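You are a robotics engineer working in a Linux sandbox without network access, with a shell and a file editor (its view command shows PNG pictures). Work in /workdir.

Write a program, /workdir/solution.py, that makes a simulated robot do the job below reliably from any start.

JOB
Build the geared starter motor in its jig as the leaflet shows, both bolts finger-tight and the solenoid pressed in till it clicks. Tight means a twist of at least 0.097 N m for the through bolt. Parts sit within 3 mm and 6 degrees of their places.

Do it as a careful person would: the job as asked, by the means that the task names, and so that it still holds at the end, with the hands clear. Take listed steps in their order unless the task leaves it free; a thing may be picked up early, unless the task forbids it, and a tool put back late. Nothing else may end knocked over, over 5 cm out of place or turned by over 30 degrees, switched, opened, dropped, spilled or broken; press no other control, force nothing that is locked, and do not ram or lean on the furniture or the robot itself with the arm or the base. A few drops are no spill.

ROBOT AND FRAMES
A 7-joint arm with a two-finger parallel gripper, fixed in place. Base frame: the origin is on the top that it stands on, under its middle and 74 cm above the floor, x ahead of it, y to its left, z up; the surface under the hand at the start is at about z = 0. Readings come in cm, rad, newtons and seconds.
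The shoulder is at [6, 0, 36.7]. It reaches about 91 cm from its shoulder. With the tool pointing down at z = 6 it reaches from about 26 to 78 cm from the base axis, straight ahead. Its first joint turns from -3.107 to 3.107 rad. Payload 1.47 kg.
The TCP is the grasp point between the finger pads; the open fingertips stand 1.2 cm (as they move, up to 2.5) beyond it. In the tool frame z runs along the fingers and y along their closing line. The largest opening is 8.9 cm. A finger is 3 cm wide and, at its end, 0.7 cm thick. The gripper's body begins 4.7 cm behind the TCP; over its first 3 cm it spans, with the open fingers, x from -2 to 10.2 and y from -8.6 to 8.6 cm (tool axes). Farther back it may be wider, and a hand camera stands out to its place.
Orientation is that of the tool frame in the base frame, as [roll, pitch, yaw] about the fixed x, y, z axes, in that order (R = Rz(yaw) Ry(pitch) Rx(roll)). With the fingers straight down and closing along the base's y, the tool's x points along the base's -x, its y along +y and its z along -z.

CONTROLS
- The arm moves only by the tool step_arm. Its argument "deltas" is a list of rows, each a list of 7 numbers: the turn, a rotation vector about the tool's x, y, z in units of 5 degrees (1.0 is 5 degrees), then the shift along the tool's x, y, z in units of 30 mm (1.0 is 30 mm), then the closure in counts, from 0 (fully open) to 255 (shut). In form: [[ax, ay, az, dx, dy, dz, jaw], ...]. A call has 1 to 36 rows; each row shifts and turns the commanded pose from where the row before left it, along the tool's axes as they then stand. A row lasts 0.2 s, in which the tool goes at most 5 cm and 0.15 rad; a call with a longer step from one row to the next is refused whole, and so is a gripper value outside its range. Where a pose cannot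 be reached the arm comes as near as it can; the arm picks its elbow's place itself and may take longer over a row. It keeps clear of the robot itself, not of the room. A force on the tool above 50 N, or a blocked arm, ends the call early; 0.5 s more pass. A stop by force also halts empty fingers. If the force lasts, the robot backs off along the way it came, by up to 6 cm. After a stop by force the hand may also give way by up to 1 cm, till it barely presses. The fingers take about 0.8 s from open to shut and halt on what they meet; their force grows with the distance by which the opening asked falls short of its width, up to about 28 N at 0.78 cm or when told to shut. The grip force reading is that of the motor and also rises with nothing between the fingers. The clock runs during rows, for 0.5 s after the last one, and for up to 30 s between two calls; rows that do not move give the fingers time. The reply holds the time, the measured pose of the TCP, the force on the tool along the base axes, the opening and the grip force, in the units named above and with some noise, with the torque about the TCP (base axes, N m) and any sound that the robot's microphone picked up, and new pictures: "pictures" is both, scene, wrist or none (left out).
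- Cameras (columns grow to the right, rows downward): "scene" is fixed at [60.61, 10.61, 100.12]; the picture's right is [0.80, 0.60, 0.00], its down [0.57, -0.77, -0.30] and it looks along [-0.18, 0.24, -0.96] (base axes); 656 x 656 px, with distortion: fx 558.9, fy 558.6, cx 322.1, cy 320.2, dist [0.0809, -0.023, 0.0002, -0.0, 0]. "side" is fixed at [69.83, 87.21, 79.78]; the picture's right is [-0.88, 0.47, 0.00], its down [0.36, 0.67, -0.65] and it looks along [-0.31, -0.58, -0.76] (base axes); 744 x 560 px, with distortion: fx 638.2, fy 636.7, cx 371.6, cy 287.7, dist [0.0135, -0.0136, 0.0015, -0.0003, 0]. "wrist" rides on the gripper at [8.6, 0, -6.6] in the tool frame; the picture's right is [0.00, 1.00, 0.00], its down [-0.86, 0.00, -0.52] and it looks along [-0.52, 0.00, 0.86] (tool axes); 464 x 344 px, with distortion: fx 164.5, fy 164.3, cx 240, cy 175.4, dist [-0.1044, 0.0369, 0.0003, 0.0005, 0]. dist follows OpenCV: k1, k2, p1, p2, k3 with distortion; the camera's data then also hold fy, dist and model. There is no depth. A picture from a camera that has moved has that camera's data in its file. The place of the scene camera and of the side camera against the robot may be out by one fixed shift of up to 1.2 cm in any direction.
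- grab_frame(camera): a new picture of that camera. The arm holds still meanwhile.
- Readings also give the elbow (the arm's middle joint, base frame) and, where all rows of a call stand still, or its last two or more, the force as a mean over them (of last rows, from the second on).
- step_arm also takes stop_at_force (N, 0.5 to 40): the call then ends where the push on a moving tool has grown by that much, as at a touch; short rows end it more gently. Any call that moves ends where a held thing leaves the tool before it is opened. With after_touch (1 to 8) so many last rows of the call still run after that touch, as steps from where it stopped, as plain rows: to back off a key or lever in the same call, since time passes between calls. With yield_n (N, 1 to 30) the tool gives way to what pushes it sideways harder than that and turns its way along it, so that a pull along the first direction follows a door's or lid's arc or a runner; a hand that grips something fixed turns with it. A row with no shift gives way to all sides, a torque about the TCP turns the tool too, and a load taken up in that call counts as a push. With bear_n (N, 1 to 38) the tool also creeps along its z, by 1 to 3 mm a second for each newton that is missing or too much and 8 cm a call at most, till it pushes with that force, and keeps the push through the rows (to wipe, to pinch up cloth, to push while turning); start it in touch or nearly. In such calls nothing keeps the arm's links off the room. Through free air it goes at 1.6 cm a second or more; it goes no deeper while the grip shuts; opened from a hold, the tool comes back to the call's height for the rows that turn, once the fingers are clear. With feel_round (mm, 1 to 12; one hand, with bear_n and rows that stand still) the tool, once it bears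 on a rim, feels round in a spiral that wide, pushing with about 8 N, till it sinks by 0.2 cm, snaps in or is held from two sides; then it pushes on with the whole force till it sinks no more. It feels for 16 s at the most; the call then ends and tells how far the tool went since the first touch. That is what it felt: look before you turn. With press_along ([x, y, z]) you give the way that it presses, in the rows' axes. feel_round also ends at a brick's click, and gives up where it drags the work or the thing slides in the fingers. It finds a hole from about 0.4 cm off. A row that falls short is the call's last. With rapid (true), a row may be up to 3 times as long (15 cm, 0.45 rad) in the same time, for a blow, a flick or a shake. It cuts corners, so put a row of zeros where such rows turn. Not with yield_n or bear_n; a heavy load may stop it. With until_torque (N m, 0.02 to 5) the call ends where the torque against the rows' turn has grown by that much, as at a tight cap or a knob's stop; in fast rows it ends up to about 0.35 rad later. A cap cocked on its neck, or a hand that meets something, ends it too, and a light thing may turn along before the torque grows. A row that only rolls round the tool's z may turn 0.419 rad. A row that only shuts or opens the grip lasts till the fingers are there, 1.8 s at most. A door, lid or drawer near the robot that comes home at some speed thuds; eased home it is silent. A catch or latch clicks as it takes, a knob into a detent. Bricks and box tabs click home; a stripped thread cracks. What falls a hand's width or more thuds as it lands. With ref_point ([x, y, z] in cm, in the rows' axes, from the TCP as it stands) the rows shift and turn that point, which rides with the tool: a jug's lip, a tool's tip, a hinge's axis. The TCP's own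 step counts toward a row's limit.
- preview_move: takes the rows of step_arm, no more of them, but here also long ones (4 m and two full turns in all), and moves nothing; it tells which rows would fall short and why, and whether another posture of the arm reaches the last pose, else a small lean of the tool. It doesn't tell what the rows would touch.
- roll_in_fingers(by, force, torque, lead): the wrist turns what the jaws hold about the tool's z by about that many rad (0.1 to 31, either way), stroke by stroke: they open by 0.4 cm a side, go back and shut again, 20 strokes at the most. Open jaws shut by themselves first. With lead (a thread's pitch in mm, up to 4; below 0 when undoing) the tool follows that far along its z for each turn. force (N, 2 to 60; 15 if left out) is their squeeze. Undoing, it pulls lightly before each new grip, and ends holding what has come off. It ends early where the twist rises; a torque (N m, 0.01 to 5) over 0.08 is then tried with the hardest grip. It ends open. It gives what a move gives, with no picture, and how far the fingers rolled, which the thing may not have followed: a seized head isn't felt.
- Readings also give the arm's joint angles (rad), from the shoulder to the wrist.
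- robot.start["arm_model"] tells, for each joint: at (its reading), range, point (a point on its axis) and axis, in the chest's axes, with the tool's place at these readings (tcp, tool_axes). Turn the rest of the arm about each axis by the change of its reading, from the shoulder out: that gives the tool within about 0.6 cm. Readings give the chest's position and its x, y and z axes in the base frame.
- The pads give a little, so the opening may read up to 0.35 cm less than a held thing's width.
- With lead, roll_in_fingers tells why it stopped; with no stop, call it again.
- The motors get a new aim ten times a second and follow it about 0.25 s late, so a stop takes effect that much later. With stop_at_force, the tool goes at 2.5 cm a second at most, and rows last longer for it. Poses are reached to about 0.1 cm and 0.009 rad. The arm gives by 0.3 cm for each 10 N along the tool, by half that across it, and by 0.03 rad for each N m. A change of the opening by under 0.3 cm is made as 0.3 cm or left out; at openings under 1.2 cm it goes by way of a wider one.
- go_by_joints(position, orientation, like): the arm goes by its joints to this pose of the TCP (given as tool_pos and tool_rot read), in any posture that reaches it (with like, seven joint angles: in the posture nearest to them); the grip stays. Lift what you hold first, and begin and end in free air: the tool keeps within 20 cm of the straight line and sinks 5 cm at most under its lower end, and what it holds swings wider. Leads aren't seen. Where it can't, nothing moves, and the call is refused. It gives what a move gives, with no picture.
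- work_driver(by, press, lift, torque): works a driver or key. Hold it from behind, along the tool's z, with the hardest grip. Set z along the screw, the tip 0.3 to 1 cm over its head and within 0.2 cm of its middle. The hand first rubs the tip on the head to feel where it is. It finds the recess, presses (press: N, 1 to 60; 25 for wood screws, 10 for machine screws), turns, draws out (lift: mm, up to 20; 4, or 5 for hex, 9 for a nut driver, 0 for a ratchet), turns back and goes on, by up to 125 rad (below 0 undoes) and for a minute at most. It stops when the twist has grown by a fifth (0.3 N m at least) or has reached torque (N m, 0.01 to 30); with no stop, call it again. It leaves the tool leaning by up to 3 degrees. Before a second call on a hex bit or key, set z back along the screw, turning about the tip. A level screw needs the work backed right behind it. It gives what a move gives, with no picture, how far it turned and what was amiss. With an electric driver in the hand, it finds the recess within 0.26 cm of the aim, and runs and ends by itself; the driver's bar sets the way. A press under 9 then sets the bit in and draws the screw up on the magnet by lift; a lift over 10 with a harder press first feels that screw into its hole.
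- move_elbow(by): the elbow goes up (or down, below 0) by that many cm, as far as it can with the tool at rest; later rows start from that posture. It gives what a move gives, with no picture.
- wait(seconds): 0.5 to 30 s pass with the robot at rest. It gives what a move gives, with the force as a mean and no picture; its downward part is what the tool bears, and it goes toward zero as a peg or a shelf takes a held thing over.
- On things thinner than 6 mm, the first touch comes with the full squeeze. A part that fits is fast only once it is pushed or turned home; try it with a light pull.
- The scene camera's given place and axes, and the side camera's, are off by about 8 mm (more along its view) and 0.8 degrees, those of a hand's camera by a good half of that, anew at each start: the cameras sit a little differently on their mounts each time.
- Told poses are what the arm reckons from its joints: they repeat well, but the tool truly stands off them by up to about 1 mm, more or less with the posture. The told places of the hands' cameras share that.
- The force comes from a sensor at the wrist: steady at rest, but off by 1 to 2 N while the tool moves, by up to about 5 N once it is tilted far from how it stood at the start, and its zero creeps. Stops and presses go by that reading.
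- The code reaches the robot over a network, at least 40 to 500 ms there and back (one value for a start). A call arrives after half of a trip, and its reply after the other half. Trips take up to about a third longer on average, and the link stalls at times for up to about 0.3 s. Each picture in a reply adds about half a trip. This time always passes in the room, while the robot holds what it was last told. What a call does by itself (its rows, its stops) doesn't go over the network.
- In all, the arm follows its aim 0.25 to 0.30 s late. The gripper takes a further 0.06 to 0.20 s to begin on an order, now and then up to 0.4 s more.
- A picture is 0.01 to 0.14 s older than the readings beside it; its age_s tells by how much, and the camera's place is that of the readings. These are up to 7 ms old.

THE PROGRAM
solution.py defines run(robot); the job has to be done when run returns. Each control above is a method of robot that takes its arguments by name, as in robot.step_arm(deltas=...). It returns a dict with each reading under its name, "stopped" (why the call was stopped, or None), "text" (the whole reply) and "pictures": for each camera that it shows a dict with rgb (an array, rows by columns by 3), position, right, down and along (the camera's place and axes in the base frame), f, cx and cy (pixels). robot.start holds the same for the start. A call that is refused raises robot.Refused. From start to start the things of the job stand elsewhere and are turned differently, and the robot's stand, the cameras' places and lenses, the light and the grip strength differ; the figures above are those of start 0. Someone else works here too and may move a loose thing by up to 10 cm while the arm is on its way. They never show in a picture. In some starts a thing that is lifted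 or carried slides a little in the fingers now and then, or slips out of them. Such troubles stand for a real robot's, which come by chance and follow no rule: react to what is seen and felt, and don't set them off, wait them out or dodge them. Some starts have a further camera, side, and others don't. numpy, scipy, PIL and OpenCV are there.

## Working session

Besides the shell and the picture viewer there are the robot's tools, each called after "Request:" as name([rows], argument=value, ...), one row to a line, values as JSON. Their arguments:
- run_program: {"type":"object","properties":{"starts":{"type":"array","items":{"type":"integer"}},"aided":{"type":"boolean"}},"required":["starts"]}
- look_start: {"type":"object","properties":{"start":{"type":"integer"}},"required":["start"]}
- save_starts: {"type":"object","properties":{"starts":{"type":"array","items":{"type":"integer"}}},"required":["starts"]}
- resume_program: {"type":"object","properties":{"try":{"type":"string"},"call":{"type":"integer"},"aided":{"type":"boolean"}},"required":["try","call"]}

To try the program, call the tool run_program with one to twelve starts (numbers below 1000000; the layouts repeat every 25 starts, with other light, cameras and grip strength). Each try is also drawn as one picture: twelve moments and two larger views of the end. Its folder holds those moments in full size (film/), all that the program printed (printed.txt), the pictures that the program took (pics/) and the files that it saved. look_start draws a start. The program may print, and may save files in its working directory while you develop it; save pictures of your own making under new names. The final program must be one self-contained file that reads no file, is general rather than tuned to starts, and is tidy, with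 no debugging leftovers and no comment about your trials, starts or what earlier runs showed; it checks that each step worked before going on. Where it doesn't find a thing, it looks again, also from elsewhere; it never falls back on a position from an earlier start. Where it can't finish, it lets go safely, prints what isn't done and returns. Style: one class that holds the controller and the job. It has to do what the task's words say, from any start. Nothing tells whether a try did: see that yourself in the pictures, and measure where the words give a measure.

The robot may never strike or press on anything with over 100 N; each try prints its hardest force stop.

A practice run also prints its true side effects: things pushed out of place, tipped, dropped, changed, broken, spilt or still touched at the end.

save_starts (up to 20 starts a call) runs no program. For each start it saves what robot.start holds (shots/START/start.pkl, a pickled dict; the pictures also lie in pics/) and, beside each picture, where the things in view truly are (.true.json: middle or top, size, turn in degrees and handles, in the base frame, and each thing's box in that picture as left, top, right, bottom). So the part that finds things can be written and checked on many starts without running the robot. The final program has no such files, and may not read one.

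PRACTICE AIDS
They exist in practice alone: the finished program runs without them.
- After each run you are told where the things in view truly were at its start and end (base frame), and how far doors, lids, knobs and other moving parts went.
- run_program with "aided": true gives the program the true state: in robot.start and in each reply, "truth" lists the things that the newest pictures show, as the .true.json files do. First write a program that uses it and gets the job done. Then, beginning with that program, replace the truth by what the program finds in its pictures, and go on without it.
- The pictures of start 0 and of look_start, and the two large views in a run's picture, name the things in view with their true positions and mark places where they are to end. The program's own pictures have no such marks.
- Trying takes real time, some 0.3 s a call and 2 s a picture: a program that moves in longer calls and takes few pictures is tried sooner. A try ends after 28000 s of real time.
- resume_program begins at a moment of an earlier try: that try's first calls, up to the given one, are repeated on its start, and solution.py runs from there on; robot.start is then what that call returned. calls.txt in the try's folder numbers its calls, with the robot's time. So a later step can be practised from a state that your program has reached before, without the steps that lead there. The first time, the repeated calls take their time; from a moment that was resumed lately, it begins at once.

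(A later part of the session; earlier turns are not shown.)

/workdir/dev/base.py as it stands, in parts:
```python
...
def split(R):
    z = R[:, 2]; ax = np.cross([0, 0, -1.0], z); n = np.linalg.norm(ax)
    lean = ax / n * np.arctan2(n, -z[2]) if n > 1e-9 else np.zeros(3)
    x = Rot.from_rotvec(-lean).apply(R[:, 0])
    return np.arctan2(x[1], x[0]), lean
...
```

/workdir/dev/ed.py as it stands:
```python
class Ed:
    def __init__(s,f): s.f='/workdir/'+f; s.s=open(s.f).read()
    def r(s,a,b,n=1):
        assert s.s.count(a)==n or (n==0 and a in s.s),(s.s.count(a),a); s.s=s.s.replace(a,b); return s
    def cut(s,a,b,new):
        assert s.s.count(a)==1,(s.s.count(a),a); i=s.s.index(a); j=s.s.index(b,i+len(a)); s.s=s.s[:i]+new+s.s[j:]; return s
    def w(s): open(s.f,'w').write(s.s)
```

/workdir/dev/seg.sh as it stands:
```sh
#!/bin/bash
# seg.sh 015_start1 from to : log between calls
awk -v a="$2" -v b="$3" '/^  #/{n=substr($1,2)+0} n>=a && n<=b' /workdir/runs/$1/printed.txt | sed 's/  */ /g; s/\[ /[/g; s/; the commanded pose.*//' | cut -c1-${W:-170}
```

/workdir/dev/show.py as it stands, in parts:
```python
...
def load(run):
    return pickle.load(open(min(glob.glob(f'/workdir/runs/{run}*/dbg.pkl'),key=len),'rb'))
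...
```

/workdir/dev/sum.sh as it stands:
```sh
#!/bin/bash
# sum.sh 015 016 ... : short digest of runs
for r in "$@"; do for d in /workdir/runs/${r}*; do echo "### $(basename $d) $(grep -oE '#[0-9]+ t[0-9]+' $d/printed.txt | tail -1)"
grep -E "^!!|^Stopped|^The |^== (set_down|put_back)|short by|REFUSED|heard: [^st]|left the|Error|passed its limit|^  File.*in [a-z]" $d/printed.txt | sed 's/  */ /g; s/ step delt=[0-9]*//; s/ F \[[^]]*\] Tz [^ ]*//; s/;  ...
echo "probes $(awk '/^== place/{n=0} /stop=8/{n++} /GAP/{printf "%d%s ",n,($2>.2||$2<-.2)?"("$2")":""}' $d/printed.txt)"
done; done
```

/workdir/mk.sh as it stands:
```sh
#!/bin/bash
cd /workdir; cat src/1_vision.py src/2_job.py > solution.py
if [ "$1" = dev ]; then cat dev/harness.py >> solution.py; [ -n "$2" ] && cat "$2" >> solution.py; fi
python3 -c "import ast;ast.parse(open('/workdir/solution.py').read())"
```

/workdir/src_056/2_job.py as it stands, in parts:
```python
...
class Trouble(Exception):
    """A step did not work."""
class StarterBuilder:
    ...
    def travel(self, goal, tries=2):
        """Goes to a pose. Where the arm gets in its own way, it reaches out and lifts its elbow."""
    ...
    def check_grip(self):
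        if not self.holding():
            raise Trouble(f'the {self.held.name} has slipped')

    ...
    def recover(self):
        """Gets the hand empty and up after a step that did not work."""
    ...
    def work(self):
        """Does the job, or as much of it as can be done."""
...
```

```bash
cd /workdir && python3 - <<'E'
import cv2,numpy as np
P='/workdir/runs/056_start105/pics/'
names=['339_wrist','343_wrist','345_wrist','351_wrist','353_wrist','355_wrist']
ims=[cv2.putText(cv2.imread(P+n+'.png'),n,(5,20),0,.6,(0,255,255),2) for n in names]
cv2.imwrite('dev/a.png',np.vstack([np.hstack(ims[:3]),np.hstack(ims[3:])]))
E
cat runs/056_start105/pics/345_wrist.json | head -c 600
```

```text
{"position": [44.3, 51.04, 17.2], "right": [0.0017, -1.0, -0.0001], "down": [-0.8553, -0.0015, 0.5181], "along": [-0.5181, -0.0008, -0.8553], "f": 164.5, "cx": 240.0, "cy": 175.4, "fy": 164.3, "dist": [-0.1044, 0.0369, 0.0003, 0.0005, 0], "model": "radial", "age_s": 0.046}
```

View /workdir/dev/a.png

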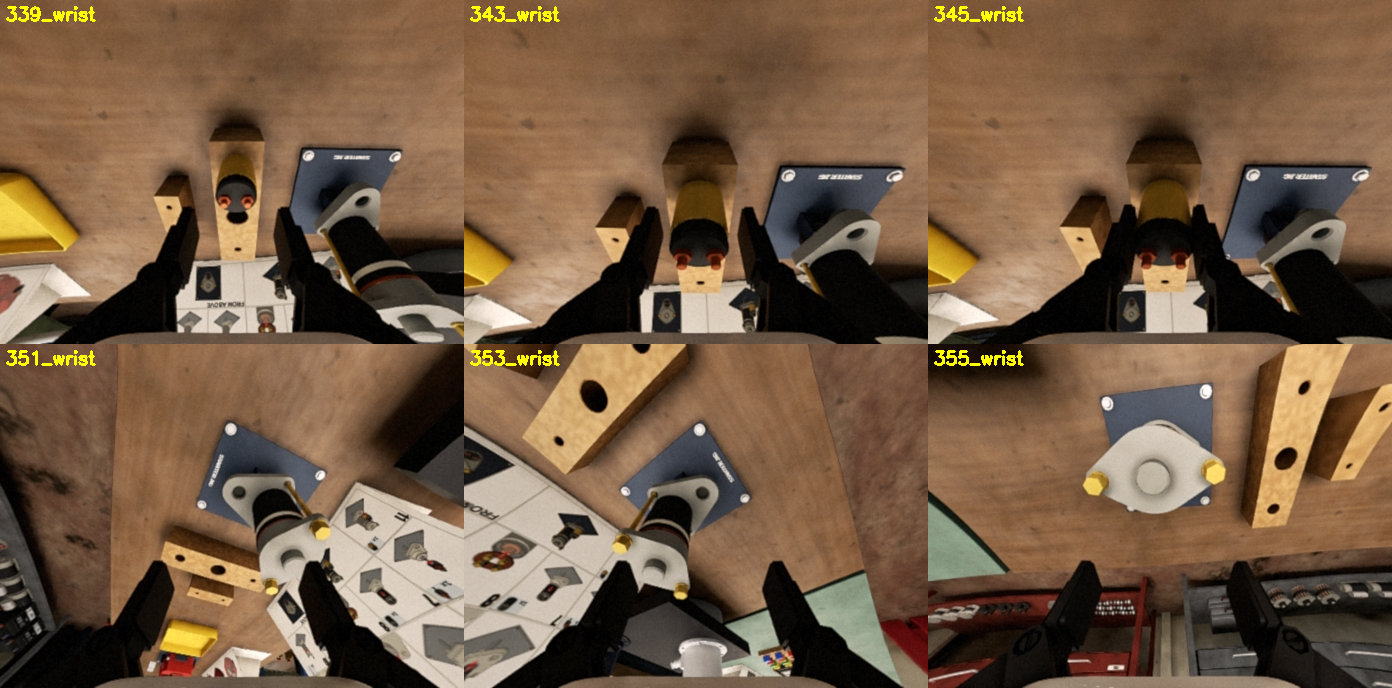

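```bash
cd /workdir && python3 - <<'E'
import sys; sys.path.insert(0,'dev')
from ed import Ed
(Ed('src/2_job.py')
 .r('''    """A step did not work."""
''','''    """A step did not work."""


class DeadEnd(Exception):
    """Trying again would not help."""
''')
 .r('''                    return self.travel(goal, tries - 1)
            raise Trouble('the arm was stopped on its way')''','''                    return self.travel(goal, tries - 1)
            if self.held:
                self.check_grip()
            raise Trouble('the arm was stopped on its way')''')
 .r("raise Trouble(f'the {part.name} could not be put in')","raise DeadEnd(f'the {part.name} could not be put in')")
 .r('''        except (Trouble, self.robot.Refused) as trouble:
            with suppress(Trouble, self.robot.Refused):
                self.recover()''','''        except (Trouble, DeadEnd, self.robot.Refused) as trouble:
            with suppress(Trouble, self.robot.Refused):
                self.recover()''')
 .w())
E
diff src_056/2_job.py src/2_job.py; ./mk.sh dev; df -h /workdir | tail -1; rm -rf runs/056_start105/pics/[4-9][0-9][0-9]_* runs/056_start105/pics/[12][0-9][0-9][0-9]_*
```

```text
262a263,266
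> class DeadEnd(Exception):
>     """Trying again would not help."""
> 
> 
356a361,362
>             if self.held:
>                 self.check_grip()
1302c1308
<                 raise Trouble(f'the {part.name} could not be put in')
---
>                 raise DeadEnd(f'the {part.name} could not be put in')
1418c1424
<         except (Trouble, self.robot.Refused) as trouble:
---
>         except (Trouble, DeadEnd, self.robot.Refused) as trouble:
/dev/vda        252G  5.8G   76G   8% /
```

Request:
run_program(starts=[99,104,105,102,108], aided=true)

```text
start 99: the program ran to its end; ended at 984 s after 314 calls; force stops 0; side effects: none; picture: runs/057_start99/film.png
truly, at the start (base frame, cm): drive shaft middle [59.1, 44.3, 3.5], turned 126.0 degrees; planet gear middle [52.2, 40.5, 0.5], turned -174.0 degrees; planet gear middle [71.0, 25.8, 0.5], turned -77.0 degrees; planet gear middle [65.3, 12.0, 0.5], turned -60.0 degrees; ring gear middle [26.8, 43.7, 1.2], turned 138.0 degrees; gear shield middle [75.5, 43.7, 0.7], turned -54.0 degrees; armature middle [29.0, 19.7, 7.6], turned -180.0 degrees; field casing middle [79.7, 12.9, 4.1], turned -49.0 degrees; brush plate middle [60.2, 29.3, 0.7], turned 165.0 degrees; end cover middle [81.8, 30.4, 1.6], turned 174.0 degrees; through bolt middle [19.5, 29.2, 6.3], turned -180.0 degrees; through bolt middle [19.5, 22.8, 6.3], turned -180.0 degrees; solenoid middle [29.0, 35.3, 7.9], turned -180.0 degrees; leaflet middle [42.9, -3.2, 13.3], turned 173.0 degrees
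truly, at the end (base frame, cm): drive shaft middle [46.0, 25.0, 4.5], turned -180.0 degrees; planet gear middle [47.2, 25.7, 7.5], turned 170.0 degrees; planet gear middle [46.1, 23.7, 7.5], turned -2.0 degrees; planet gear middle [44.9, 25.8, 7.5], turned -105.0 degrees; ring gear middle [46.0, 25.0, 7.2], turned 64.0 degrees; gear shield middle [46.1, 25.0, 8.8], turned -8.0 degrees; armature middle [46.0, 25.0, 11.9], turned 165.0 degrees; field casing middle [46.1, 25.0, 10.1], turned -32.0 degrees; brush plate middle [46.0, 25.0, 14.8], turned 180.0 degrees; end cover middle [46.0, 25.0, 16.1], turned -180.0 degrees; through bolt middle [50.0, 25.0, 11.3], turned 77.0 degrees; through bolt middle [42.0, 25.0, 11.3], turned 97.0 degrees; solenoid middle [46.0, 30.6, 8.5], turned 180.0 degrees; leaflet middle [42.9, -3.2, 13.3], turned 173.0 degrees

start 104: the program ran to its end; ended at 1034 s after 364 calls; force stops 0; side effects: none; picture: runs/057_start104/film.png
truly, at the start (base frame, cm): drive shaft middle [55.1, 1.4, 3.5], turned 134.0 degrees; planet gear middle [35.6, -6.2, 0.5], turned 166.0 degrees; planet gear middle [33.3, -21.9, 0.5], turned 122.0 degrees; planet gear middle [76.5, -12.1, 0.5], turned -51.0 degrees; ring gear middle [60.1, -11.4, 1.2], turned 71.0 degrees; gear shield middle [67.8, -16.6, 0.7], turned 84.0 degrees; armature middle [27.4, -6.6, 7.6], turned 135.0 degrees; field casing middle [50.5, -31.1, 4.1], turned 85.0 degrees; brush plate middle [67.4, -33.3, 0.7], turned -86.0 degrees; end cover middle [58.5, -45.4, 1.6], turned 56.0 degrees; through bolt middle [27.4, 6.9, 6.3], turned 135.0 degrees; through bolt middle [22.8, 2.3, 6.3], turned 135.0 degrees; solenoid middle [38.4, 4.4, 7.9],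 turned 135.0 degrees
truly, at the end (base frame, cm): drive shaft middle [43.2, -14.9, 4.5], turned 136.0 degrees; planet gear middle [42.8, -13.6, 7.5], turned -40.0 degrees; planet gear middle [44.5, -15.2, 7.5], turned 124.0 degrees; planet gear middle [42.2, -15.8, 7.5], turned -20.0 degrees; ring gear middle [43.2, -14.9, 7.2], turned 56.0 degrees; gear shield middle [43.2, -14.8, 8.8], turned 68.0 degrees; armature middle [43.2, -14.8, 11.9], turned 134.0 degrees; field casing middle [43.3, -14.9, 10.1], turned 99.0 degrees; brush plate middle [43.2, -14.9, 14.9], turned -135.0 degrees; end cover middle [43.1, -14.9, 16.1], turned 134.0 degrees; through bolt middle [46.0, -17.7, 11.3], turned 44.0 degrees; through bolt middle [40.3, -12.0, 11.3], turned 80.0 degrees; solenoid middle [47.1, -10.9, 8.5], turned 134.0 degrees; leaflet middle [27.2, -37.3, 13.3], turned 129.0 degrees

start 105: the program ran to its end; ended at 923 s after 306 calls; force stops 0; side effects: none; picture: runs/057_start105/film.png
truly, at the start (base frame, cm): drive shaft middle [45.9, 57.2, 3.5], turned -163.0 degrees; planet gear middle [26.9, 17.2, 0.5], turned -77.0 degrees; planet gear middle [41.2, 35.9, 0.5], turned 27.0 degrees; planet gear middle [15.7, 36.5, 0.5], turned 154.0 degrees; ring gear middle [47.1, 21.6, 1.2], turned -1.0 degrees; gear shield middle [30.5, 1.0, 0.7], turned -29.0 degrees; armature middle [19.7, 51.0, 7.6], turned 90.0 degrees; field casing middle [19.5, 14.0, 4.1], turned -31.0 degrees; brush plate middle [38.2, 23.6, 0.7], turned 61.0 degrees; end cover middle [43.3, 9.5, 1.6], turned 24.0 degrees; through bolt middle [29.2, 60.5, 6.3], turned 90.0 degrees; through bolt middle [22.8, 60.5, 6.3], turned 90.0 degrees; solenoid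 middle [35.3, 51.0, 7.9], turned 90.0 degrees; leaflet middle [-0.5, 45.0, 13.3], turned 97.0 degrees
truly, at the end (base frame, cm): drive shaft middle [25.0, 34.0, 4.5], turned -32.0 degrees; planet gear middle [25.8, 35.2, 7.5], turned -61.0 degrees; planet gear middle [23.7, 34.1, 7.5], turned -3.0 degrees; planet gear middle [25.7, 32.9, 7.5], turned -87.0 degrees; ring gear middle [25.0, 34.0, 7.2], turned 30.0 degrees; gear shield middle [25.0, 34.0, 8.8], turned 38.0 degrees; armature middle [25.0, 34.0, 11.9], turned 74.0 degrees; field casing middle [25.1, 34.0, 10.1], turned 15.0 degrees; brush plate middle [25.0, 34.1, 14.8], turned 180.0 degrees; end cover middle [25.0, 34.0, 16.1], turned 89.0 degrees; through bolt middle [25.0, 30.0, 11.3], turned 127.0 degrees; through bolt middle [25.0, 38.0, 11.3], turned 41.0 degrees; solenoid middle [30.6, 34.0, 8.5], turned 90.0 degrees; leaflet middle [-0.5, 45.0, 13.3], turned 97.0 degrees

start 102: the program ran to its end; ended at 1154 s after 340 calls; force stops 0; side effects: none; picture: runs/057_start102/film.png
truly, at the start (base frame, cm): drive shaft middle [65.1, 2.4, 3.5], turned 170.0 degrees; planet gear middle [55.3, 7.0, 0.5], turned 93.0 degrees; planet gear middle [40.4, -11.7, 0.5], turned 110.0 degrees; planet gear middle [40.6, 16.9, 0.5], turned 21.0 degrees; ring gear middle [30.7, -16.9, 1.2], turned -149.0 degrees; gear shield middle [35.4, -23.8, 0.7], turned 58.0 degrees; armature middle [50.0, 22.2, 7.6], turned 45.0 degrees; field casing middle [21.0, -8.3, 4.1], turned 131.0 degrees; brush plate middle [48.1, -8.8, 0.7], turned -76.0 degrees; end cover middle [11.8, -20.2, 1.6], turned -172.0 degrees; through bolt middle [63.4, 22.2, 6.3], turned 45.0 degrees;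 through bolt middle [58.9, 26.7, 6.3], turned 45.0 degrees; solenoid middle [61.0, 11.1, 7.9], turned 45.0 degrees; leaflet middle [31.1, 31.3, 13.3], turned 42.0 degrees
truly, at the end (base frame, cm): ring gear middle [41.8, 6.4, 7.2], turned -75.0 degrees; gear shield middle [41.8, 6.4, 8.8], turned 102.0 degrees; armature middle [41.8, 6.4, 11.9], turned 28.0 degrees; field casing middle [41.8, 6.3, 10.1], turned 65.0 degrees; brush plate middle [41.8, 6.4, 14.9], turned 45.0 degrees; end cover middle [41.7, 6.4, 16.1], turned -136.0 degrees; through bolt middle [38.9, 3.6, 11.3], turned 95.0 degrees; through bolt middle [44.5, 9.2, 11.3], turned 13.0 degrees; solenoid middle [45.7, 2.4, 8.5], turned 45.0 degrees; leaflet middle [31.1, 31.3, 13.3], turned 42.0 degrees

start 108: the program ran to its end; ended at 1003 s after 326 calls; force stops 0; side effects: none; picture: runs/057_start108/film.png
truly, at the start (base frame, cm): drive shaft middle [31.8, 34.8, 3.5], turned 168.0 degrees; planet gear middle [68.7, 27.3, 0.5], turned 107.0 degrees; planet gear middle [73.6, 29.9, 0.5], turned -32.0 degrees; planet gear middle [67.1, 15.8, 0.5], turned -165.0 degrees; ring gear middle [34.7, 48.1, 1.2], turned -113.0 degrees; gear shield middle [43.8, 52.6, 0.7], turned 24.0 degrees; armature middle [24.0, 24.7, 7.6], turned -180.0 degrees; field casing middle [71.0, 49.6, 4.1], turned 45.0 degrees; brush plate middle [52.2, 23.6, 0.7], turned -109.0 degrees; end cover middle [59.0, 40.9, 1.6], turned -141.0 degrees; through bolt middle [14.5, 34.2, 6.3], turned -180.0 degrees; through bolt middle [14.5, 27.8, 6.3], turned -180.0 degrees; solenoid middle [24.0, 40.3, 7.9], turned -180.0 degrees; leaflet middle [37.5, 0.8, 13.3], turned -167.0 degrees
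truly, at the end (base frame, cm): drive shaft middle [41.0, 30.0, 4.5], turned 179.0 degrees; planet gear middle [39.8, 30.7, 7.5], turned 81.0 degrees; planet gear middle [42.1, 30.7, 7.5], turned -21.0 degrees; planet gear middle [40.9, 28.6, 7.5], turned -72.0 degrees; ring gear middle [40.9, 30.0, 7.2], turned -128.0 degrees; gear shield middle [40.9, 30.0, 8.8], turned 8.0 degrees; armature middle [40.9, 29.9, 11.9], turned 168.0 degrees; field casing middle [40.8, 30.0, 10.1], turned 46.0 degrees; brush plate middle [40.9, 30.0, 14.8], turned -90.0 degrees; end cover middle [41.0, 30.0, 16.1], turned 180.0 degrees; through bolt middle [45.0, 30.0, 11.3], turned 71.0 degrees; through bolt middle [37.0, 30.0, 11.3], turned 104.0 degrees; solenoid middle [41.0, 35.6, 8.5], turned -180.0 degrees; leaflet middle [37.5, 0.8, 13.3], turned -167.0 degrees
```

```bash
cd /workdir; dev/sum.sh 057 2>&1 | cut -c1-160 | head -70; echo; python3 - <<'E'
import json,glob
out=[]
for f in sorted(glob.glob('/workdir/runs/056_start99/pics/*_wrist.json')):
    d=json.load(open(f)); out.append(f.split('/')[-1][:3]+str([round(x) for x in d['position']]).replace(' ',''))
print(' '.join(out))
E
awk '{printf "%s:%s%s ", $1,$2,($4=="step_arm"?"":substr($4,1,4))}' runs/056_start99/calls.txt
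```

```text
### 057_start102 #340 t1153
SLID armature call 124 [0.08 -0.05 -0.06] tilt 2 0
 #138 t319.2 p [28.4, -6.04, 12.31] w 3.16 1.8 e 66 stopped in row 9: LEFT
place 138 : the field casing has slipped
INSPECT 150 at [-26.1 -1.9 3.1] tilt 90 err [-0. -0. -0.] 90
GRASP 150 lean -34 w 6.2 in False 56
== set_down field casing 159
INSPECT 173 at [-23.4 -14.1 4.1] tilt 0 err [-0. -0.1 0.] 0
The starter motor is built.
probes 1 1 1 1 1 1 1 2 1 1(-0.21) 6(0.6) 6(0.62) 1 
### 057_start104 #364 t1033
SLID planet gear 3 call 122 [-0.36 0.03 0.24] tilt 7 0
SLID planet gear 3 call 125 [-0.38 -0.03 0.3] tilt 7 0
SLID planet gear 3 call 142 [-0.34 0.06 0.28] tilt 0 0
place 145 : the planet gear 3 does not sit in its place
INSPECT 152 True [1. -1. 8.] (array([1.3, -0.7, 7.5]), 0)
SLID through bolt 2 call 283 [-0.13 -0.09 0.17] tilt 0 0
SLID solenoid call 344 [0.16 -0.14 0.08] tilt 0 0
The starter motor is built.
probes 8 1 1 9(0.26) 1 1 1 2 1 1(-0.21) 6(0.61) 6(0.66) 1 
### 057_start105 #306 t922
SLID drive shaft call 34 [-0.1 0.02 0.28] tilt 0 0
SLID planet gear 1 call 59 [0.01 0.03 0.07] tilt 2 0
SLID field casing call 154 [0.09 0.01 0.46] tilt 0 0
The starter motor is built.
probes 4 2 1 1 1 1 1 2 1 1 6(0.53) 6(0.67) 1 
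### 057_start108 #326 t1002
 #62 t131.5 p [62.74, 28.83, 6.72] w 0.0 21.7 e 50 stopped in row 5: LEFT
place 62 : the planet gear 2 has slipped
INSPECT 71 at [-26.1 1.3 0.5] tilt 0 err [-0.1 -0. 0.] 0
SLID armature call 149 [0.03 -0.08 0.32] tilt 1 0
SLID armature call 158 [-0.13 -0.07 0.18] tilt 0 0
The starter motor is built.
probes 1 1 1 3 1 1 5 2 1 1 6(0.63) 6(0.55) 1 
### 057_start99 #314 t983
SLID armature call 128 [-0.03 -0.05 -0.05] tilt 2 0
SLID end cover call 179 [-0.01 -0.01 -0.11] tilt 2 0
The starter motor is built.
probes 1 1 1 1 1 1 1 2 1 6 6(0.58) 6(0.56) 1 

000[38,1,40] 016[40,31,29] 018[43,29,20] 021[49,36,20] 023[48,29,29] 026[50,27,20] 030[47,19,20] 032[46,25,29] 035[68,45,19] 039[68,45,14] 041[68,45,14] 045[50,33,22] 052[50,33,18] 055[58,47,19] 059[58,47,9] 061[58,47,9] 065[55,30,19] 068[55,30,17] 079[55,30,19] 082[72,16,19] 086[72,16,9] 088[72,16,9] 092[53,24,19] 095[53,24,17] 103[52,24,19] 106[79,24,19] 110[79,28,9] 112[79,28,9] 116[46,32,19] 119[46,32,17] 129[46,32,19] 132[25,53,18] 135[24,53,9] 137[24,53,9] 141[54,30,19] 147[54,30,18] 149[78,45,22] 153[78,45,14] 155[78,45,14] 160[47,28,24] 165[47,28,25] 167[31,28,24] 171[35,26,19] 173[35,26,19] 176[54,30,28] 182[54,30,28] 185[87,15,20] 188[87,15,16] 191[87,15,16] 195[53,29,35] 202[53,29,26] 204[69,27,19] 208[69,27,9] 210[69,27,9] 213[55,25,28] 219[55,25,26] 221[86,32,22] 224[85,32,16] 226[85,32,16] 230[49,27,34] 235[49,27,33] 237[24,30,24] 240[24,30,21] 243[24,30,21] 246[51,27,40] 262[50,27,29] 264[42,16,30] 268[37,32,30] 270[15,37,24] 273[15,37,21] 275[15,37,21] 280[58,27,40] 291[58,28,29] 294[55,32,30] 296[56,18,30] 298[53,30,29] 300[58,27,29] 309[50,28,30] 319[58,27,29] 326[50,27,29] 332[58,27,29] 338[29,44,23] 342[29,44,17] 344[29,44,17] 347[46,40,21] 350[46,40,19] 359[46,40,23] 361[46,39,25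] 377[45,39,23]
1:2.7 2:2.9grab 3:6.8 4:8.3move 5:11.2 6:12.6move 7:16.4go_b 8:18.5 9:18.7grab 10:19.3grab 11:19.8grab 12:31.7 13:32.6 14:34.9 15:35.8 16:39.5 17:40.5 18:43.2 19:44.1 20:46.8 21:47.8 22:51.5 23:52.9move 24:53.8 25:55.9 26:56.9 27:61.8 28:62.7 29:65.1 30:67.9 31:68.8 32:71.1 33:72.0 34:73.9 35:78.8 36:79.7 37:81.3 38:88.1 39:89.8 40:91.6 41:92.5 42:96.0 43:97.0 44:99.5 45:104.3 46:105.2 47:106.9 48:107.8 49:109.7 50:113.9 51:114.8 52:116.5 53:118.7 54:119.7 55:121.1 56:122.6 57:123.8 58:125.6 59:126.7 60:129.2 61:131.2 62:132.8 63:133.7 64:137.4 65:138.4 66:140.4 67:145.1 68:146.1 69:147.8 70:148.7 71:150.6 72:156.7 73:157.7 74:159.2 75:161.4 76:162.3 77:163.8 78:165.2 79:166.3 80:169.2 81:170.5 82:172.1 83:173.0 84:177.1 85:178.0 86:181.7 87:186.5 88:187.4 89:189.1 90:190.1 91:191.9 92:198.4 93:199.4 94:200.9 95:203.1 96:204.0 97:205.4 98:207.1 99:208.2 100:209.9 101:211.1 102:213.8 103:215.2 104:216.7 105:217.6 106:222.7 107:223.6 108:225.8 109:230.2 110:231.1 111:233.3 112:234.3 113:236.2 114:242.8 115:243.7 116:245.2 117:249.4 118:250.8 119:252.3 120:253.3 121:257.3 122:258.3 123:259.8 124:263.9 125:264.9 126:266.6 127:267.5 128:269.4 129:276.1 130:278.8move 131:279.8 132:281.2 133:283.7 134:285.0 135:286.6 136:287.5 137:291.6 138:292.6 139:296.4 140:299.1 141:300.1 142:301.7 143:302.7 144:304.6 145:309.1 146:310.1 147:311.6 148:316.2 149:317.8 150:319.5 151:320.4 152:325.6 153:326.8move 154:327.8 155:329.6 156:332.1 157:333.1 158:335.4 159:336.4 160:338.3 161:346.7 162:347.6 163:348.6 164:350.4 165:358.3 166:363.1 167:364.8 168:366.6 169:367.5 170:371.0 171:371.9 172:373.6 173:378.1 174:379.1 175:381.4 176:382.3 177:384.2 178:389.0 179:389.9 180:391.5 181:396.4 182:397.7 183:399.2 184:400.2 185:404.4 186:405.3 187:407.6 188:411.2 189:412.1 190:413.8 191:414.8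 192:416.6 193:424.6 194:425.6 195:427.2 196:432.1 197:433.4 198:435.9 199:436.8 200:441.3 201:443.0 202:444.6 203:446.5 204:447.5 205:449.4 206:450.3 207:452.6 208:459.0 209:459.9 210:461.3 211:469.2 212:472.4 213:473.3 214:474.4 215:475.4 216:476.3 217:479.1 218:480.5 219:483.1 220:484.5 221:487.6 222:489.4 223:490.9 224:491.9 225:496.9 226:497.9 227:503.0 228:507.0 229:507.9 230:511.6 231:512.5 232:514.1 233:516.0 234:517.0 235:518.6 236:519.6 237:521.9 238:530.2 239:531.6 240:532.5 241:533.9 242:541.8 243:545.0 244:545.9 245:546.9 246:548.0 247:549.0 248:552.1 249:553.4 250:555.0 251:555.9 252:558.6 253:559.5 254:564.1 255:565.0 256:569.1 257:570.1 258:572.2 259:573.1 260:575.0 261:576.8 262:638.4roll 263:698.7roll 264:700.3 265:705.5 266:706.5 267:708.4 268:709.9 269:770.4roll 270:830.5roll 271:864.0roll 272:865.5 273:867.6 274:868.6 275:869.8 276:871.3 277:898.8roll 278:900.3 279:902.2 280:903.1 281:905.4 282:907.0 283:919.2roll 284:920.8 285:922.6 286:923.6 287:925.2 288:926.8 289:939.2roll 290:940.7 291:945.0 292:946.0 293:947.1 294:950.3 295:951.2 296:953.4 297:954.4 298:956.2 299:962.1 300:963.0 301:964.6 302:967.2 303:968.2 304:969.7 305:971.7 306:972.9 307:974.4 308:975.5 309:978.5 310:979.8 311:982.0 312:982.9 313:984.6 314:985.5 315:986.6 316:988.4 317:990.1 318:991.0 319:992.0 320:992.9 321:993.9 322:994.8 323:995.8 324:996.7 325:997.6 326:998.6 327:999.5 328:1001.6 329:1002.6 330:1007.3 
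```

```bash
cd /workdir && dev/seg.sh 057_start99 296 313 | cut -c1-170 | head -40; cat dev/harness.py | head -70; ls -d runs/* | wc -l
```

```text
 #296 t959.4 step delt=6 p [46.1, 31.02, 16.71] F [-0.1, -0.3, 0.2] Tz 0.01 w 4.83 0.1 e 62
 #297 t960.4 step delt=1 pict=wrist p [46.09, 31.02, 16.66] F [0.0, -0.3, 0.1] Tz 0.01 w 4.83 0.0 e 62
 fit jig 0.89 [46.07 25.12 0.1 0. 0. 179.82] d [0.02 0.05 0.01] 
 fit solenoid 0.76 [46.1 30.64 4.83 0.33 -0.33 179.41] d [0.02 -0.08 -0.07] truth [46.0, 30.7, 8.6] foot 4.8 yaw 180.0 tilt 0
 SEEN solenoid [-0.02 -5.52 4.73 -0.33 0.33 -0.41] 0.76
 #298 t962.3 step delt=1 p [46.04, 30.67, 18.16] F [-0.3, -0.6, 0.2] Tz 0.02 w 1.31 0.1 e 63
 #299 t963.2 step delt=1 pict=wrist p [46.05, 30.68, 18.16] F [-0.3, -0.5, -0.1] Tz 0.02 w 1.31 0.0 e 63
 fit jig 0.90 [46.02 25.1 0.07 0. 0. 179.81] d [-0.05 -0.01 -0.03] 
 fit solenoid 0.70 [46.05 30.64 4.8 0.15 -0.29 179.61] d [0.01 -0.07 -0.07] truth [46.0, 30.7, 8.6] foot 4.8 yaw 180.0 tilt 0
 SEEN solenoid [-0.01 -5.53 4.73 -0.15 0.29 -0.2 ] 0.7
 #300 t964.4 step delt=1 p [45.98, 30.71, 17.32] F [-0.4, -0.9, 0.2] Tz 0.02 w 1.31 0.1 e 62
 #301 t965.9 step delt=4 stop=6 p [46.04, 30.71, 15.32] F [-0.1, -0.4, 0.5] Tz 0.02 w 1.31 0.1 e 62
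 #302 t967.6 step delt=10 stop=5 p [46.09, 30.72, 15.05] F [-0.4, -0.6, 0.8] Tz 0.02 w 1.31 0.1 e 62 stopped in row 5
 #303 t968.5 step delt=1 p [46.07, 30.7, 15.04] F [-0.2, -0.5, 3.7] Tz 0.02 w 1.36 0.1 e 62
 #304 t969.5 step delt=1 p [46.05, 30.73, 15.04] F [0.2, -1.2, 5.6] Tz 0.02 w 1.36 0.4 e 62
 #305 t970.4 step delt=1 p [46.08, 30.72, 15.04] F [-0.6, -0.6, 8.9] Tz 0.02 w 1.36 0.1 e 62
 #306 t971.4 step delt=1 p [46.08, 30.75, 15.03] F [-1.1, -2.1, 12.5] Tz 0.02 w 1.36 0.2 e 62
 #307 t972.3 step delt=1 p [46.09, 30.74, 15.03] F [-2.2, -1.7, 16.0] Tz 0.02 w 1.36 0.1 e 62
 #308 t973.2 step delt=1 p [46.07, 30.75, 15.02] F [-2.6, -1.9, 19.4] Tz 0.01 w 1.36 0.6 e 62
 #309 t974.2 step delt=1 p [46.07, 30.77, 15.02] F [-2.2, -1.8, 20.2] Tz 0.02 w 1.36 0.6 e 62
 #310 t975.1 step delt=1 p [46.06, 30.8, 15.0] F [-2.8, -1.5, 23.2] Tz 0.02 w 1.36 0.5 e 62
 #311 t976.1 step delt=1 p [46.04, 30.68, 14.93] F [-3.3, -2.8, 26.0] Tz 0.04 w 1.36 1.2 e 62 heard: snap
 #312 t977.8 step delt=5 p [45.6, 30.34, 16.97] F [0.3, -0.5, -0.1] Tz 0.02 w 1.31 0.1 e 63
 #313 t978.8 step delt=1 pict=wrist p [45.6, 30.34, 16.95] F [0.0, -0.5, 0.1] Tz 0.02 w 1.31 0.1 e 63
 fit jig 0.92 [46.02 25.1 0.08 0. 0. 179.82] d [0. -0. 0.01] 
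 fit solenoid 0.71 [46.02 30.64 4.82 0.19 -0.06 178.65] d [-0.01 -0.06 -0.06] truth [46.0, 30.6, 8.5] foot 4.7 yaw 180.0 tilt 0
 SEEN solenoid [0.01 -5.54 4.74 -0.19 0.06 -1.17] 0.71


# ================================================================== DEV HARNESS
import pickle, traceback, functools, os, time
np.set_printoptions(precision=3, suppress=True, linewidth=220)
_SKIP = ('t', 'tool_pos', 'tool_rot', 'wrist_force', 'torque', 'grip_width', 'gripper_force', 'joint angles', 'elbow', 'chest position', 'chest axes', 'taken', 'mean force')
_G = dict(n=0, truth=None, b=None, views=[], pic=0)
def _p6(T):
    l = swing(UP, T[:3, 2]); return np.r_[T[:3, 3], np.degrees(l[:2]), np.degrees(yaw_of(turn(*-l) @ T))].round(2)
class _Log:
    def __init__(s, r): s.r = r; s.start = {'pictures': {}, **r.start}; s.Refused = r.Refused
    def __getattr__(s, name):
        f = getattr(s.r, name)
        def g(**k):
            try: o = f(**k)
            except s.Refused as e:
                print('   REFUSED', name, e); _G['n'] += 1; raise
            _G['n'] += 1
            if o.get('pictures'): _G['pic'] = _G['n']
            if o.get('truth') and o.get('pictures'): _G['truth'] = o['truth']
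            a = {x: (len(y) if x == 'deltas' else np.round(y, 2).tolist() if isinstance(y, (list, float)) else y) for x, y in k.items() if x not in ('like', 'position', 'orientation')}
            ex = [l for l in o['text'].split('\n') if l.split(':')[0] not in _SKIP and not l.startswith('joints allow')]
            if 'tool_pos' in o:
                print(f"  #{_G['n']} t{o['t']} {name[:4]}", *[f'{x[:4]}={y}' for x, y in a.items()], 'p', o['tool_pos'], 'F', o['wrist_force'], 'Tz', o['torque'][2], 'w', o['grip_width'], o['gripper_force'], 'e', round(o['elbow'][2]), *[o['joint angles']] * ('short by' in o['text']), *[x.split(': the force on the tool changed by')[0] for x in ex])
            else: print(f"  #{_G['n']}", name, a, *ex)
            return o
        return g
def _wrapf(name, after):
    f = globals()[name]
    @functools.wraps(f)
    def g(*a, **k):
        r = f(*a, **k); after(r, *a, **k); return r
    globals()[name] = g
def _wrapm(name, after=None, before=None):
    f = getattr(StarterBuilder, name, None)
    if f is None: return
    def g(s, *a, **k):
        if before: before(s, *a, **k)
        try: r = f(s, *a, **k)
        except Trouble as e:
            if not getattr(e, 'told', 0): print('!! TROUBLE in', name, _G['n'], ':', e); e.told = 1
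            raise
        if after: after(s, r, *a, **k)
        return r
    setattr(StarterBuilder, name, g)
def _mname(m):
    return next((p.name.rstrip(' 123') for p in PARTS.values() if p.model is m), 'jig' if m is JIG else 'through bolt' if m is BOLT_HEAD else '?')
def _fit_after(r, views, thing, others, sigmas, *a, **k):
    if views[0].focal[0] > 300 or _G.get('quiet'): return
    n = _mname(thing.model); tr = ''
    c = apply(r.pose, (0, 0, thing.model.points[:, 2].max() / 2))
    T = [t for t in (_G['truth'] or []) if t['name'] == n]
    if T:
        t = min(T, key=lambda t: np.linalg.norm(c - t['centre'])); tr = f"truth {t['centre']} foot {t['foot_top_z'][0]} yaw {t['yaw']} tilt {t['tilt']}"
    print(f"    fit {n} {r.score:.2f}", _p6(r.pose), 'd', (r.pose[:3, 3] - thing.pose[:3, 3]).round(2), tr)
    _G['views'].append((_G['pic'], n, r.pose, r.score))
_wrapf('fit_pose', _fit_after)
_wrapf('calibrate', lambda r, *a: print('CAL mount', r[0][:3, 3], Rotation.from_matrix(r[0][:3, :3]).as_rotvec(), 'jig', _p6(r[1]), 'err', round(r[2], 3)))
_PICS = {}
def _state(s):
    d = {k: (v.copy() if isinstance(v, (dict, set, list)) else v) for k, v in s.__dict__.items() if k not in ('robot', 'reply', 'fixed', 'held', 'loose', 'hints', 'hold', 'first_pictures')}
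    d['hold'] = s.hold and tuple(s.hold); d['hints'] = [(_mname(x.model), x.pose) for x in s.hints]
    d['loose'] = [(_mname(x.model), *x[1:]) for x in s.loose]
    d['fixed'] = [t.pose for t in s.fixed]; d['held'] = s.held and s.held.name
    return d
def _keep(s, v, *a, **k):
    _PICS[_G['n']] = dict(pose=v.pose, focal=v.focal, centre=v.centre, dist=v.dist, png=cv2.imencode('.png', v.image.astype(np.uint8))[1], wrist=bool(v.hand), state=_state(s), truth=_G['truth'])
_wrapm('look', _keep); _wrapm('overview', _keep)
_STATES = {}
def _mark(tag):
200
```

```bash
cd /workdir && for r in 029 031 039 055 057; do for d in runs/${r}_*; do [ -f $d/printed.txt ] || continue; f=$d/printed.txt; [ -f $d/log.txt ] && f=$d/log.txt; echo -n "${d#runs/} "; grep "heard: snap" $f | sed 's/.* F \(\[[^]]*\]\).*/\1/' | tr -d ' ' | tr '\n' ' '; echo -n "; "; done; done; echo; cat dev/seg.sh; grep -h "stopped in row" runs/0{29,31,39,55,57}_*/log.txt 2>/dev/null | grep -v "stop=" | grep -v "left the tool" | cut -c1-220 | head
```

```text
029_start50 [-2.2,-2.3,25.4] ; 029_start51 [-3.2,-0.1,28.3] ; 029_start52 [-3.1,-1.2,20.2] ; 029_start53 [-0.6,2.0,23.6] ; 029_start54 [-2.5,1.3,21.6] ; 029_start55 [-0.2,-2.2,25.2] ; 029_start56 [-1.9,-1.6,23.1] ; 029_start57 [-3.9,1.4,28.6] ; 029_start58 [-3.5,-1.0,25.9] ; 029_start59 [-0.5,-2.3,25.4] ; 029_start60 [-1.8,0.1,20.8] ; 029_start61 [-2.0,1.4,26.4] ; 031_start30 [-2.7,-2.2,26.1] ; 031_start31 [-2.3,-1.3,29.2] ; 031_start34 [-1.7,-2.0,16.7] ; 031_start53 [-2.6,3.0,25.6] ; 031_start55 [-3.3,-1.7,23.5] ; 031_start60 [-3.9,-0.4,22.6] ; 031_start64 [-2.5,-1.4,20.5] ; 031_start65 [-3.4,0.4,29.5] ; 031_start68 [-2.9,0.4,21.1] ; 031_start73 [0.4,1.0,22.7] ; 039_start74 [-5.0,-0.6,28.9] ; 039_start75 [-1.3,-1.0,28.6] ; 039_start76 [-1.9,-0.6,21.2] ; 039_start77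 [-3.4,0.3,22.2] ; 039_start78 [-3.1,4.6,24.4] ; 039_start79 [-2.3,0.7,18.6] ; 039_start80 [-1.5,-3.0,30.5] ; 039_start81 [-1.2,-0.1,25.5] ; 039_start82 [-3.6,1.5,28.4] ; 039_start83 [-1.0,-2.7,19.3] ; 039_start84 [-1.2,-0.7,16.2] ; 039_start85 [-4.1,-0.4,26.6] ; 055_start53 [-0.9,2.6,23.6] ; 055_start65 [-3.5,2.3,29.4] ; 055_start73 [-0.1,1.4,23.3] ; 055_start75 [-1.7,-4.3,29.1] ; 055_start79 [-2.9,1.9,21.4] ; 055_start84 [-1.0,-2.5,16.2] ; 055_start87 [-1.8,1.6,20.8] ; 055_start90 [-3.0,0.1,17.9] ; 055_start91 [-3.9,-2.1,27.2] ; 055_start97 [-3.5,0.5,27.2] ; 057_start102 [-3.7,0.2,25.3] ; 057_start104 [-4.0,1.9,21.9] ; 057_start105 [-1.0,-4.2,29.4] ; 057_start108 [-2.5,-0.6,25.3] ; 057_start99 [-3.3,-2.8,26.0] ; 
#!/bin/bash
# seg.sh 015_start1 from to : log between calls
awk -v a="$2" -v b="$3" '/^  #/{n=substr($1,2)+0} n>=a && n<=b' /workdir/runs/$1/printed.txt | sed 's/  */ /g; s/\[ /[/g; s/; the commanded pose.*//' | cut -c1-${W:-170}
```

```bash
cd /workdir && python3 - <<'E'
import cv2,numpy as np
P='/workdir/runs/056_start99/pics/'
names=['344_wrist','347_wrist','350_wrist','359_wrist','361_wrist','377_wrist']
ims=[cv2.putText(cv2.imread(P+n+'.png'),n,(5,20),0,.6,(0,255,255),2) for n in names]
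cv2.imwrite('dev/a.png',np.vstack([np.hstack(ims[:3]),np.hstack(ims[3:])]))
E
```

```text
(no output)
```

View /workdir/dev/a.png

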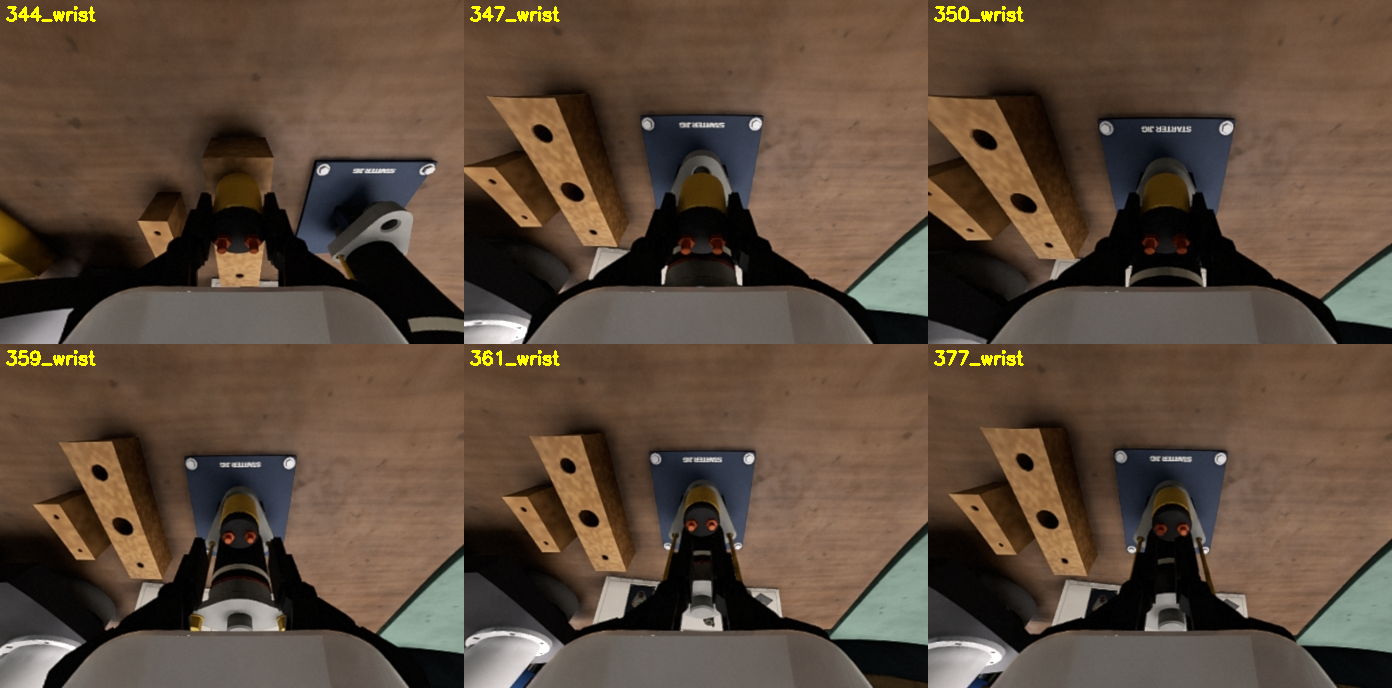

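```bash
cd /workdir && ./mk.sh && python3 -m py_compile solution.py && diff solution.py solution_056.py | wc -l && mv solution_056.py dev/ && cp solution.py dev/solution_058.py && python3 - <<'E'
import ast,re
src=open('/workdir/solution.py').read(); t=ast.parse(src)
names=set()
for n in ast.walk(t):
    if isinstance(n,(ast.FunctionDef,ast.ClassDef)): names.add(n.name)
    elif isinstance(n,(ast.Import,ast.ImportFrom)): names|={(a.asname or a.name) for a in n.names}
for n in t.body:
    if isinstance(n,ast.Assign):
        names|={x.id for tg in n.targets for x in ast.walk(tg) if isinstance(x,ast.Name)}
print('unused:',[n for n in names if len(re.findall(r'\b'+n+r'\b',src))<2])
print('prints:',re.findall(r'print\(.*',src))
E
sed -n 1,25p solution.py
```

```text
16
unused: ['__init__']
prints: ["print(f'The {part.name} is not to be seen.')", "print(f'Trying again, as {trouble}.')", "print(f'Trying again, as {trouble}.')", "print('The starter motor is built.')", 'print(f\'Stopped, as {trouble}. Not done: {"; ".join(left)}.\')']
"""Builds the geared starter motor in its jig, in the order of the leaflet.

Each thing is modelled as a few coloured prisms. The same models serve to find it in a
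picture, to fit its pose to the picture's edges and to keep the hand clear of it.
Lengths are in cm, angles in rad, poses are 4 x 4 matrices in the base frame.
"""
import itertools
import re
from collections import Counter, namedtuple
from contextlib import suppress
from functools import lru_cache

import cv2
import numpy as np
from scipy.spatial.transform import Rotation

# ------------------------------------------------------------------------------ poses

UP = np.array([0.0, 0.0, 1.0])


def wrap(angle, period=2 * np.pi):
    return (angle + period / 2) % period - period / 2
```

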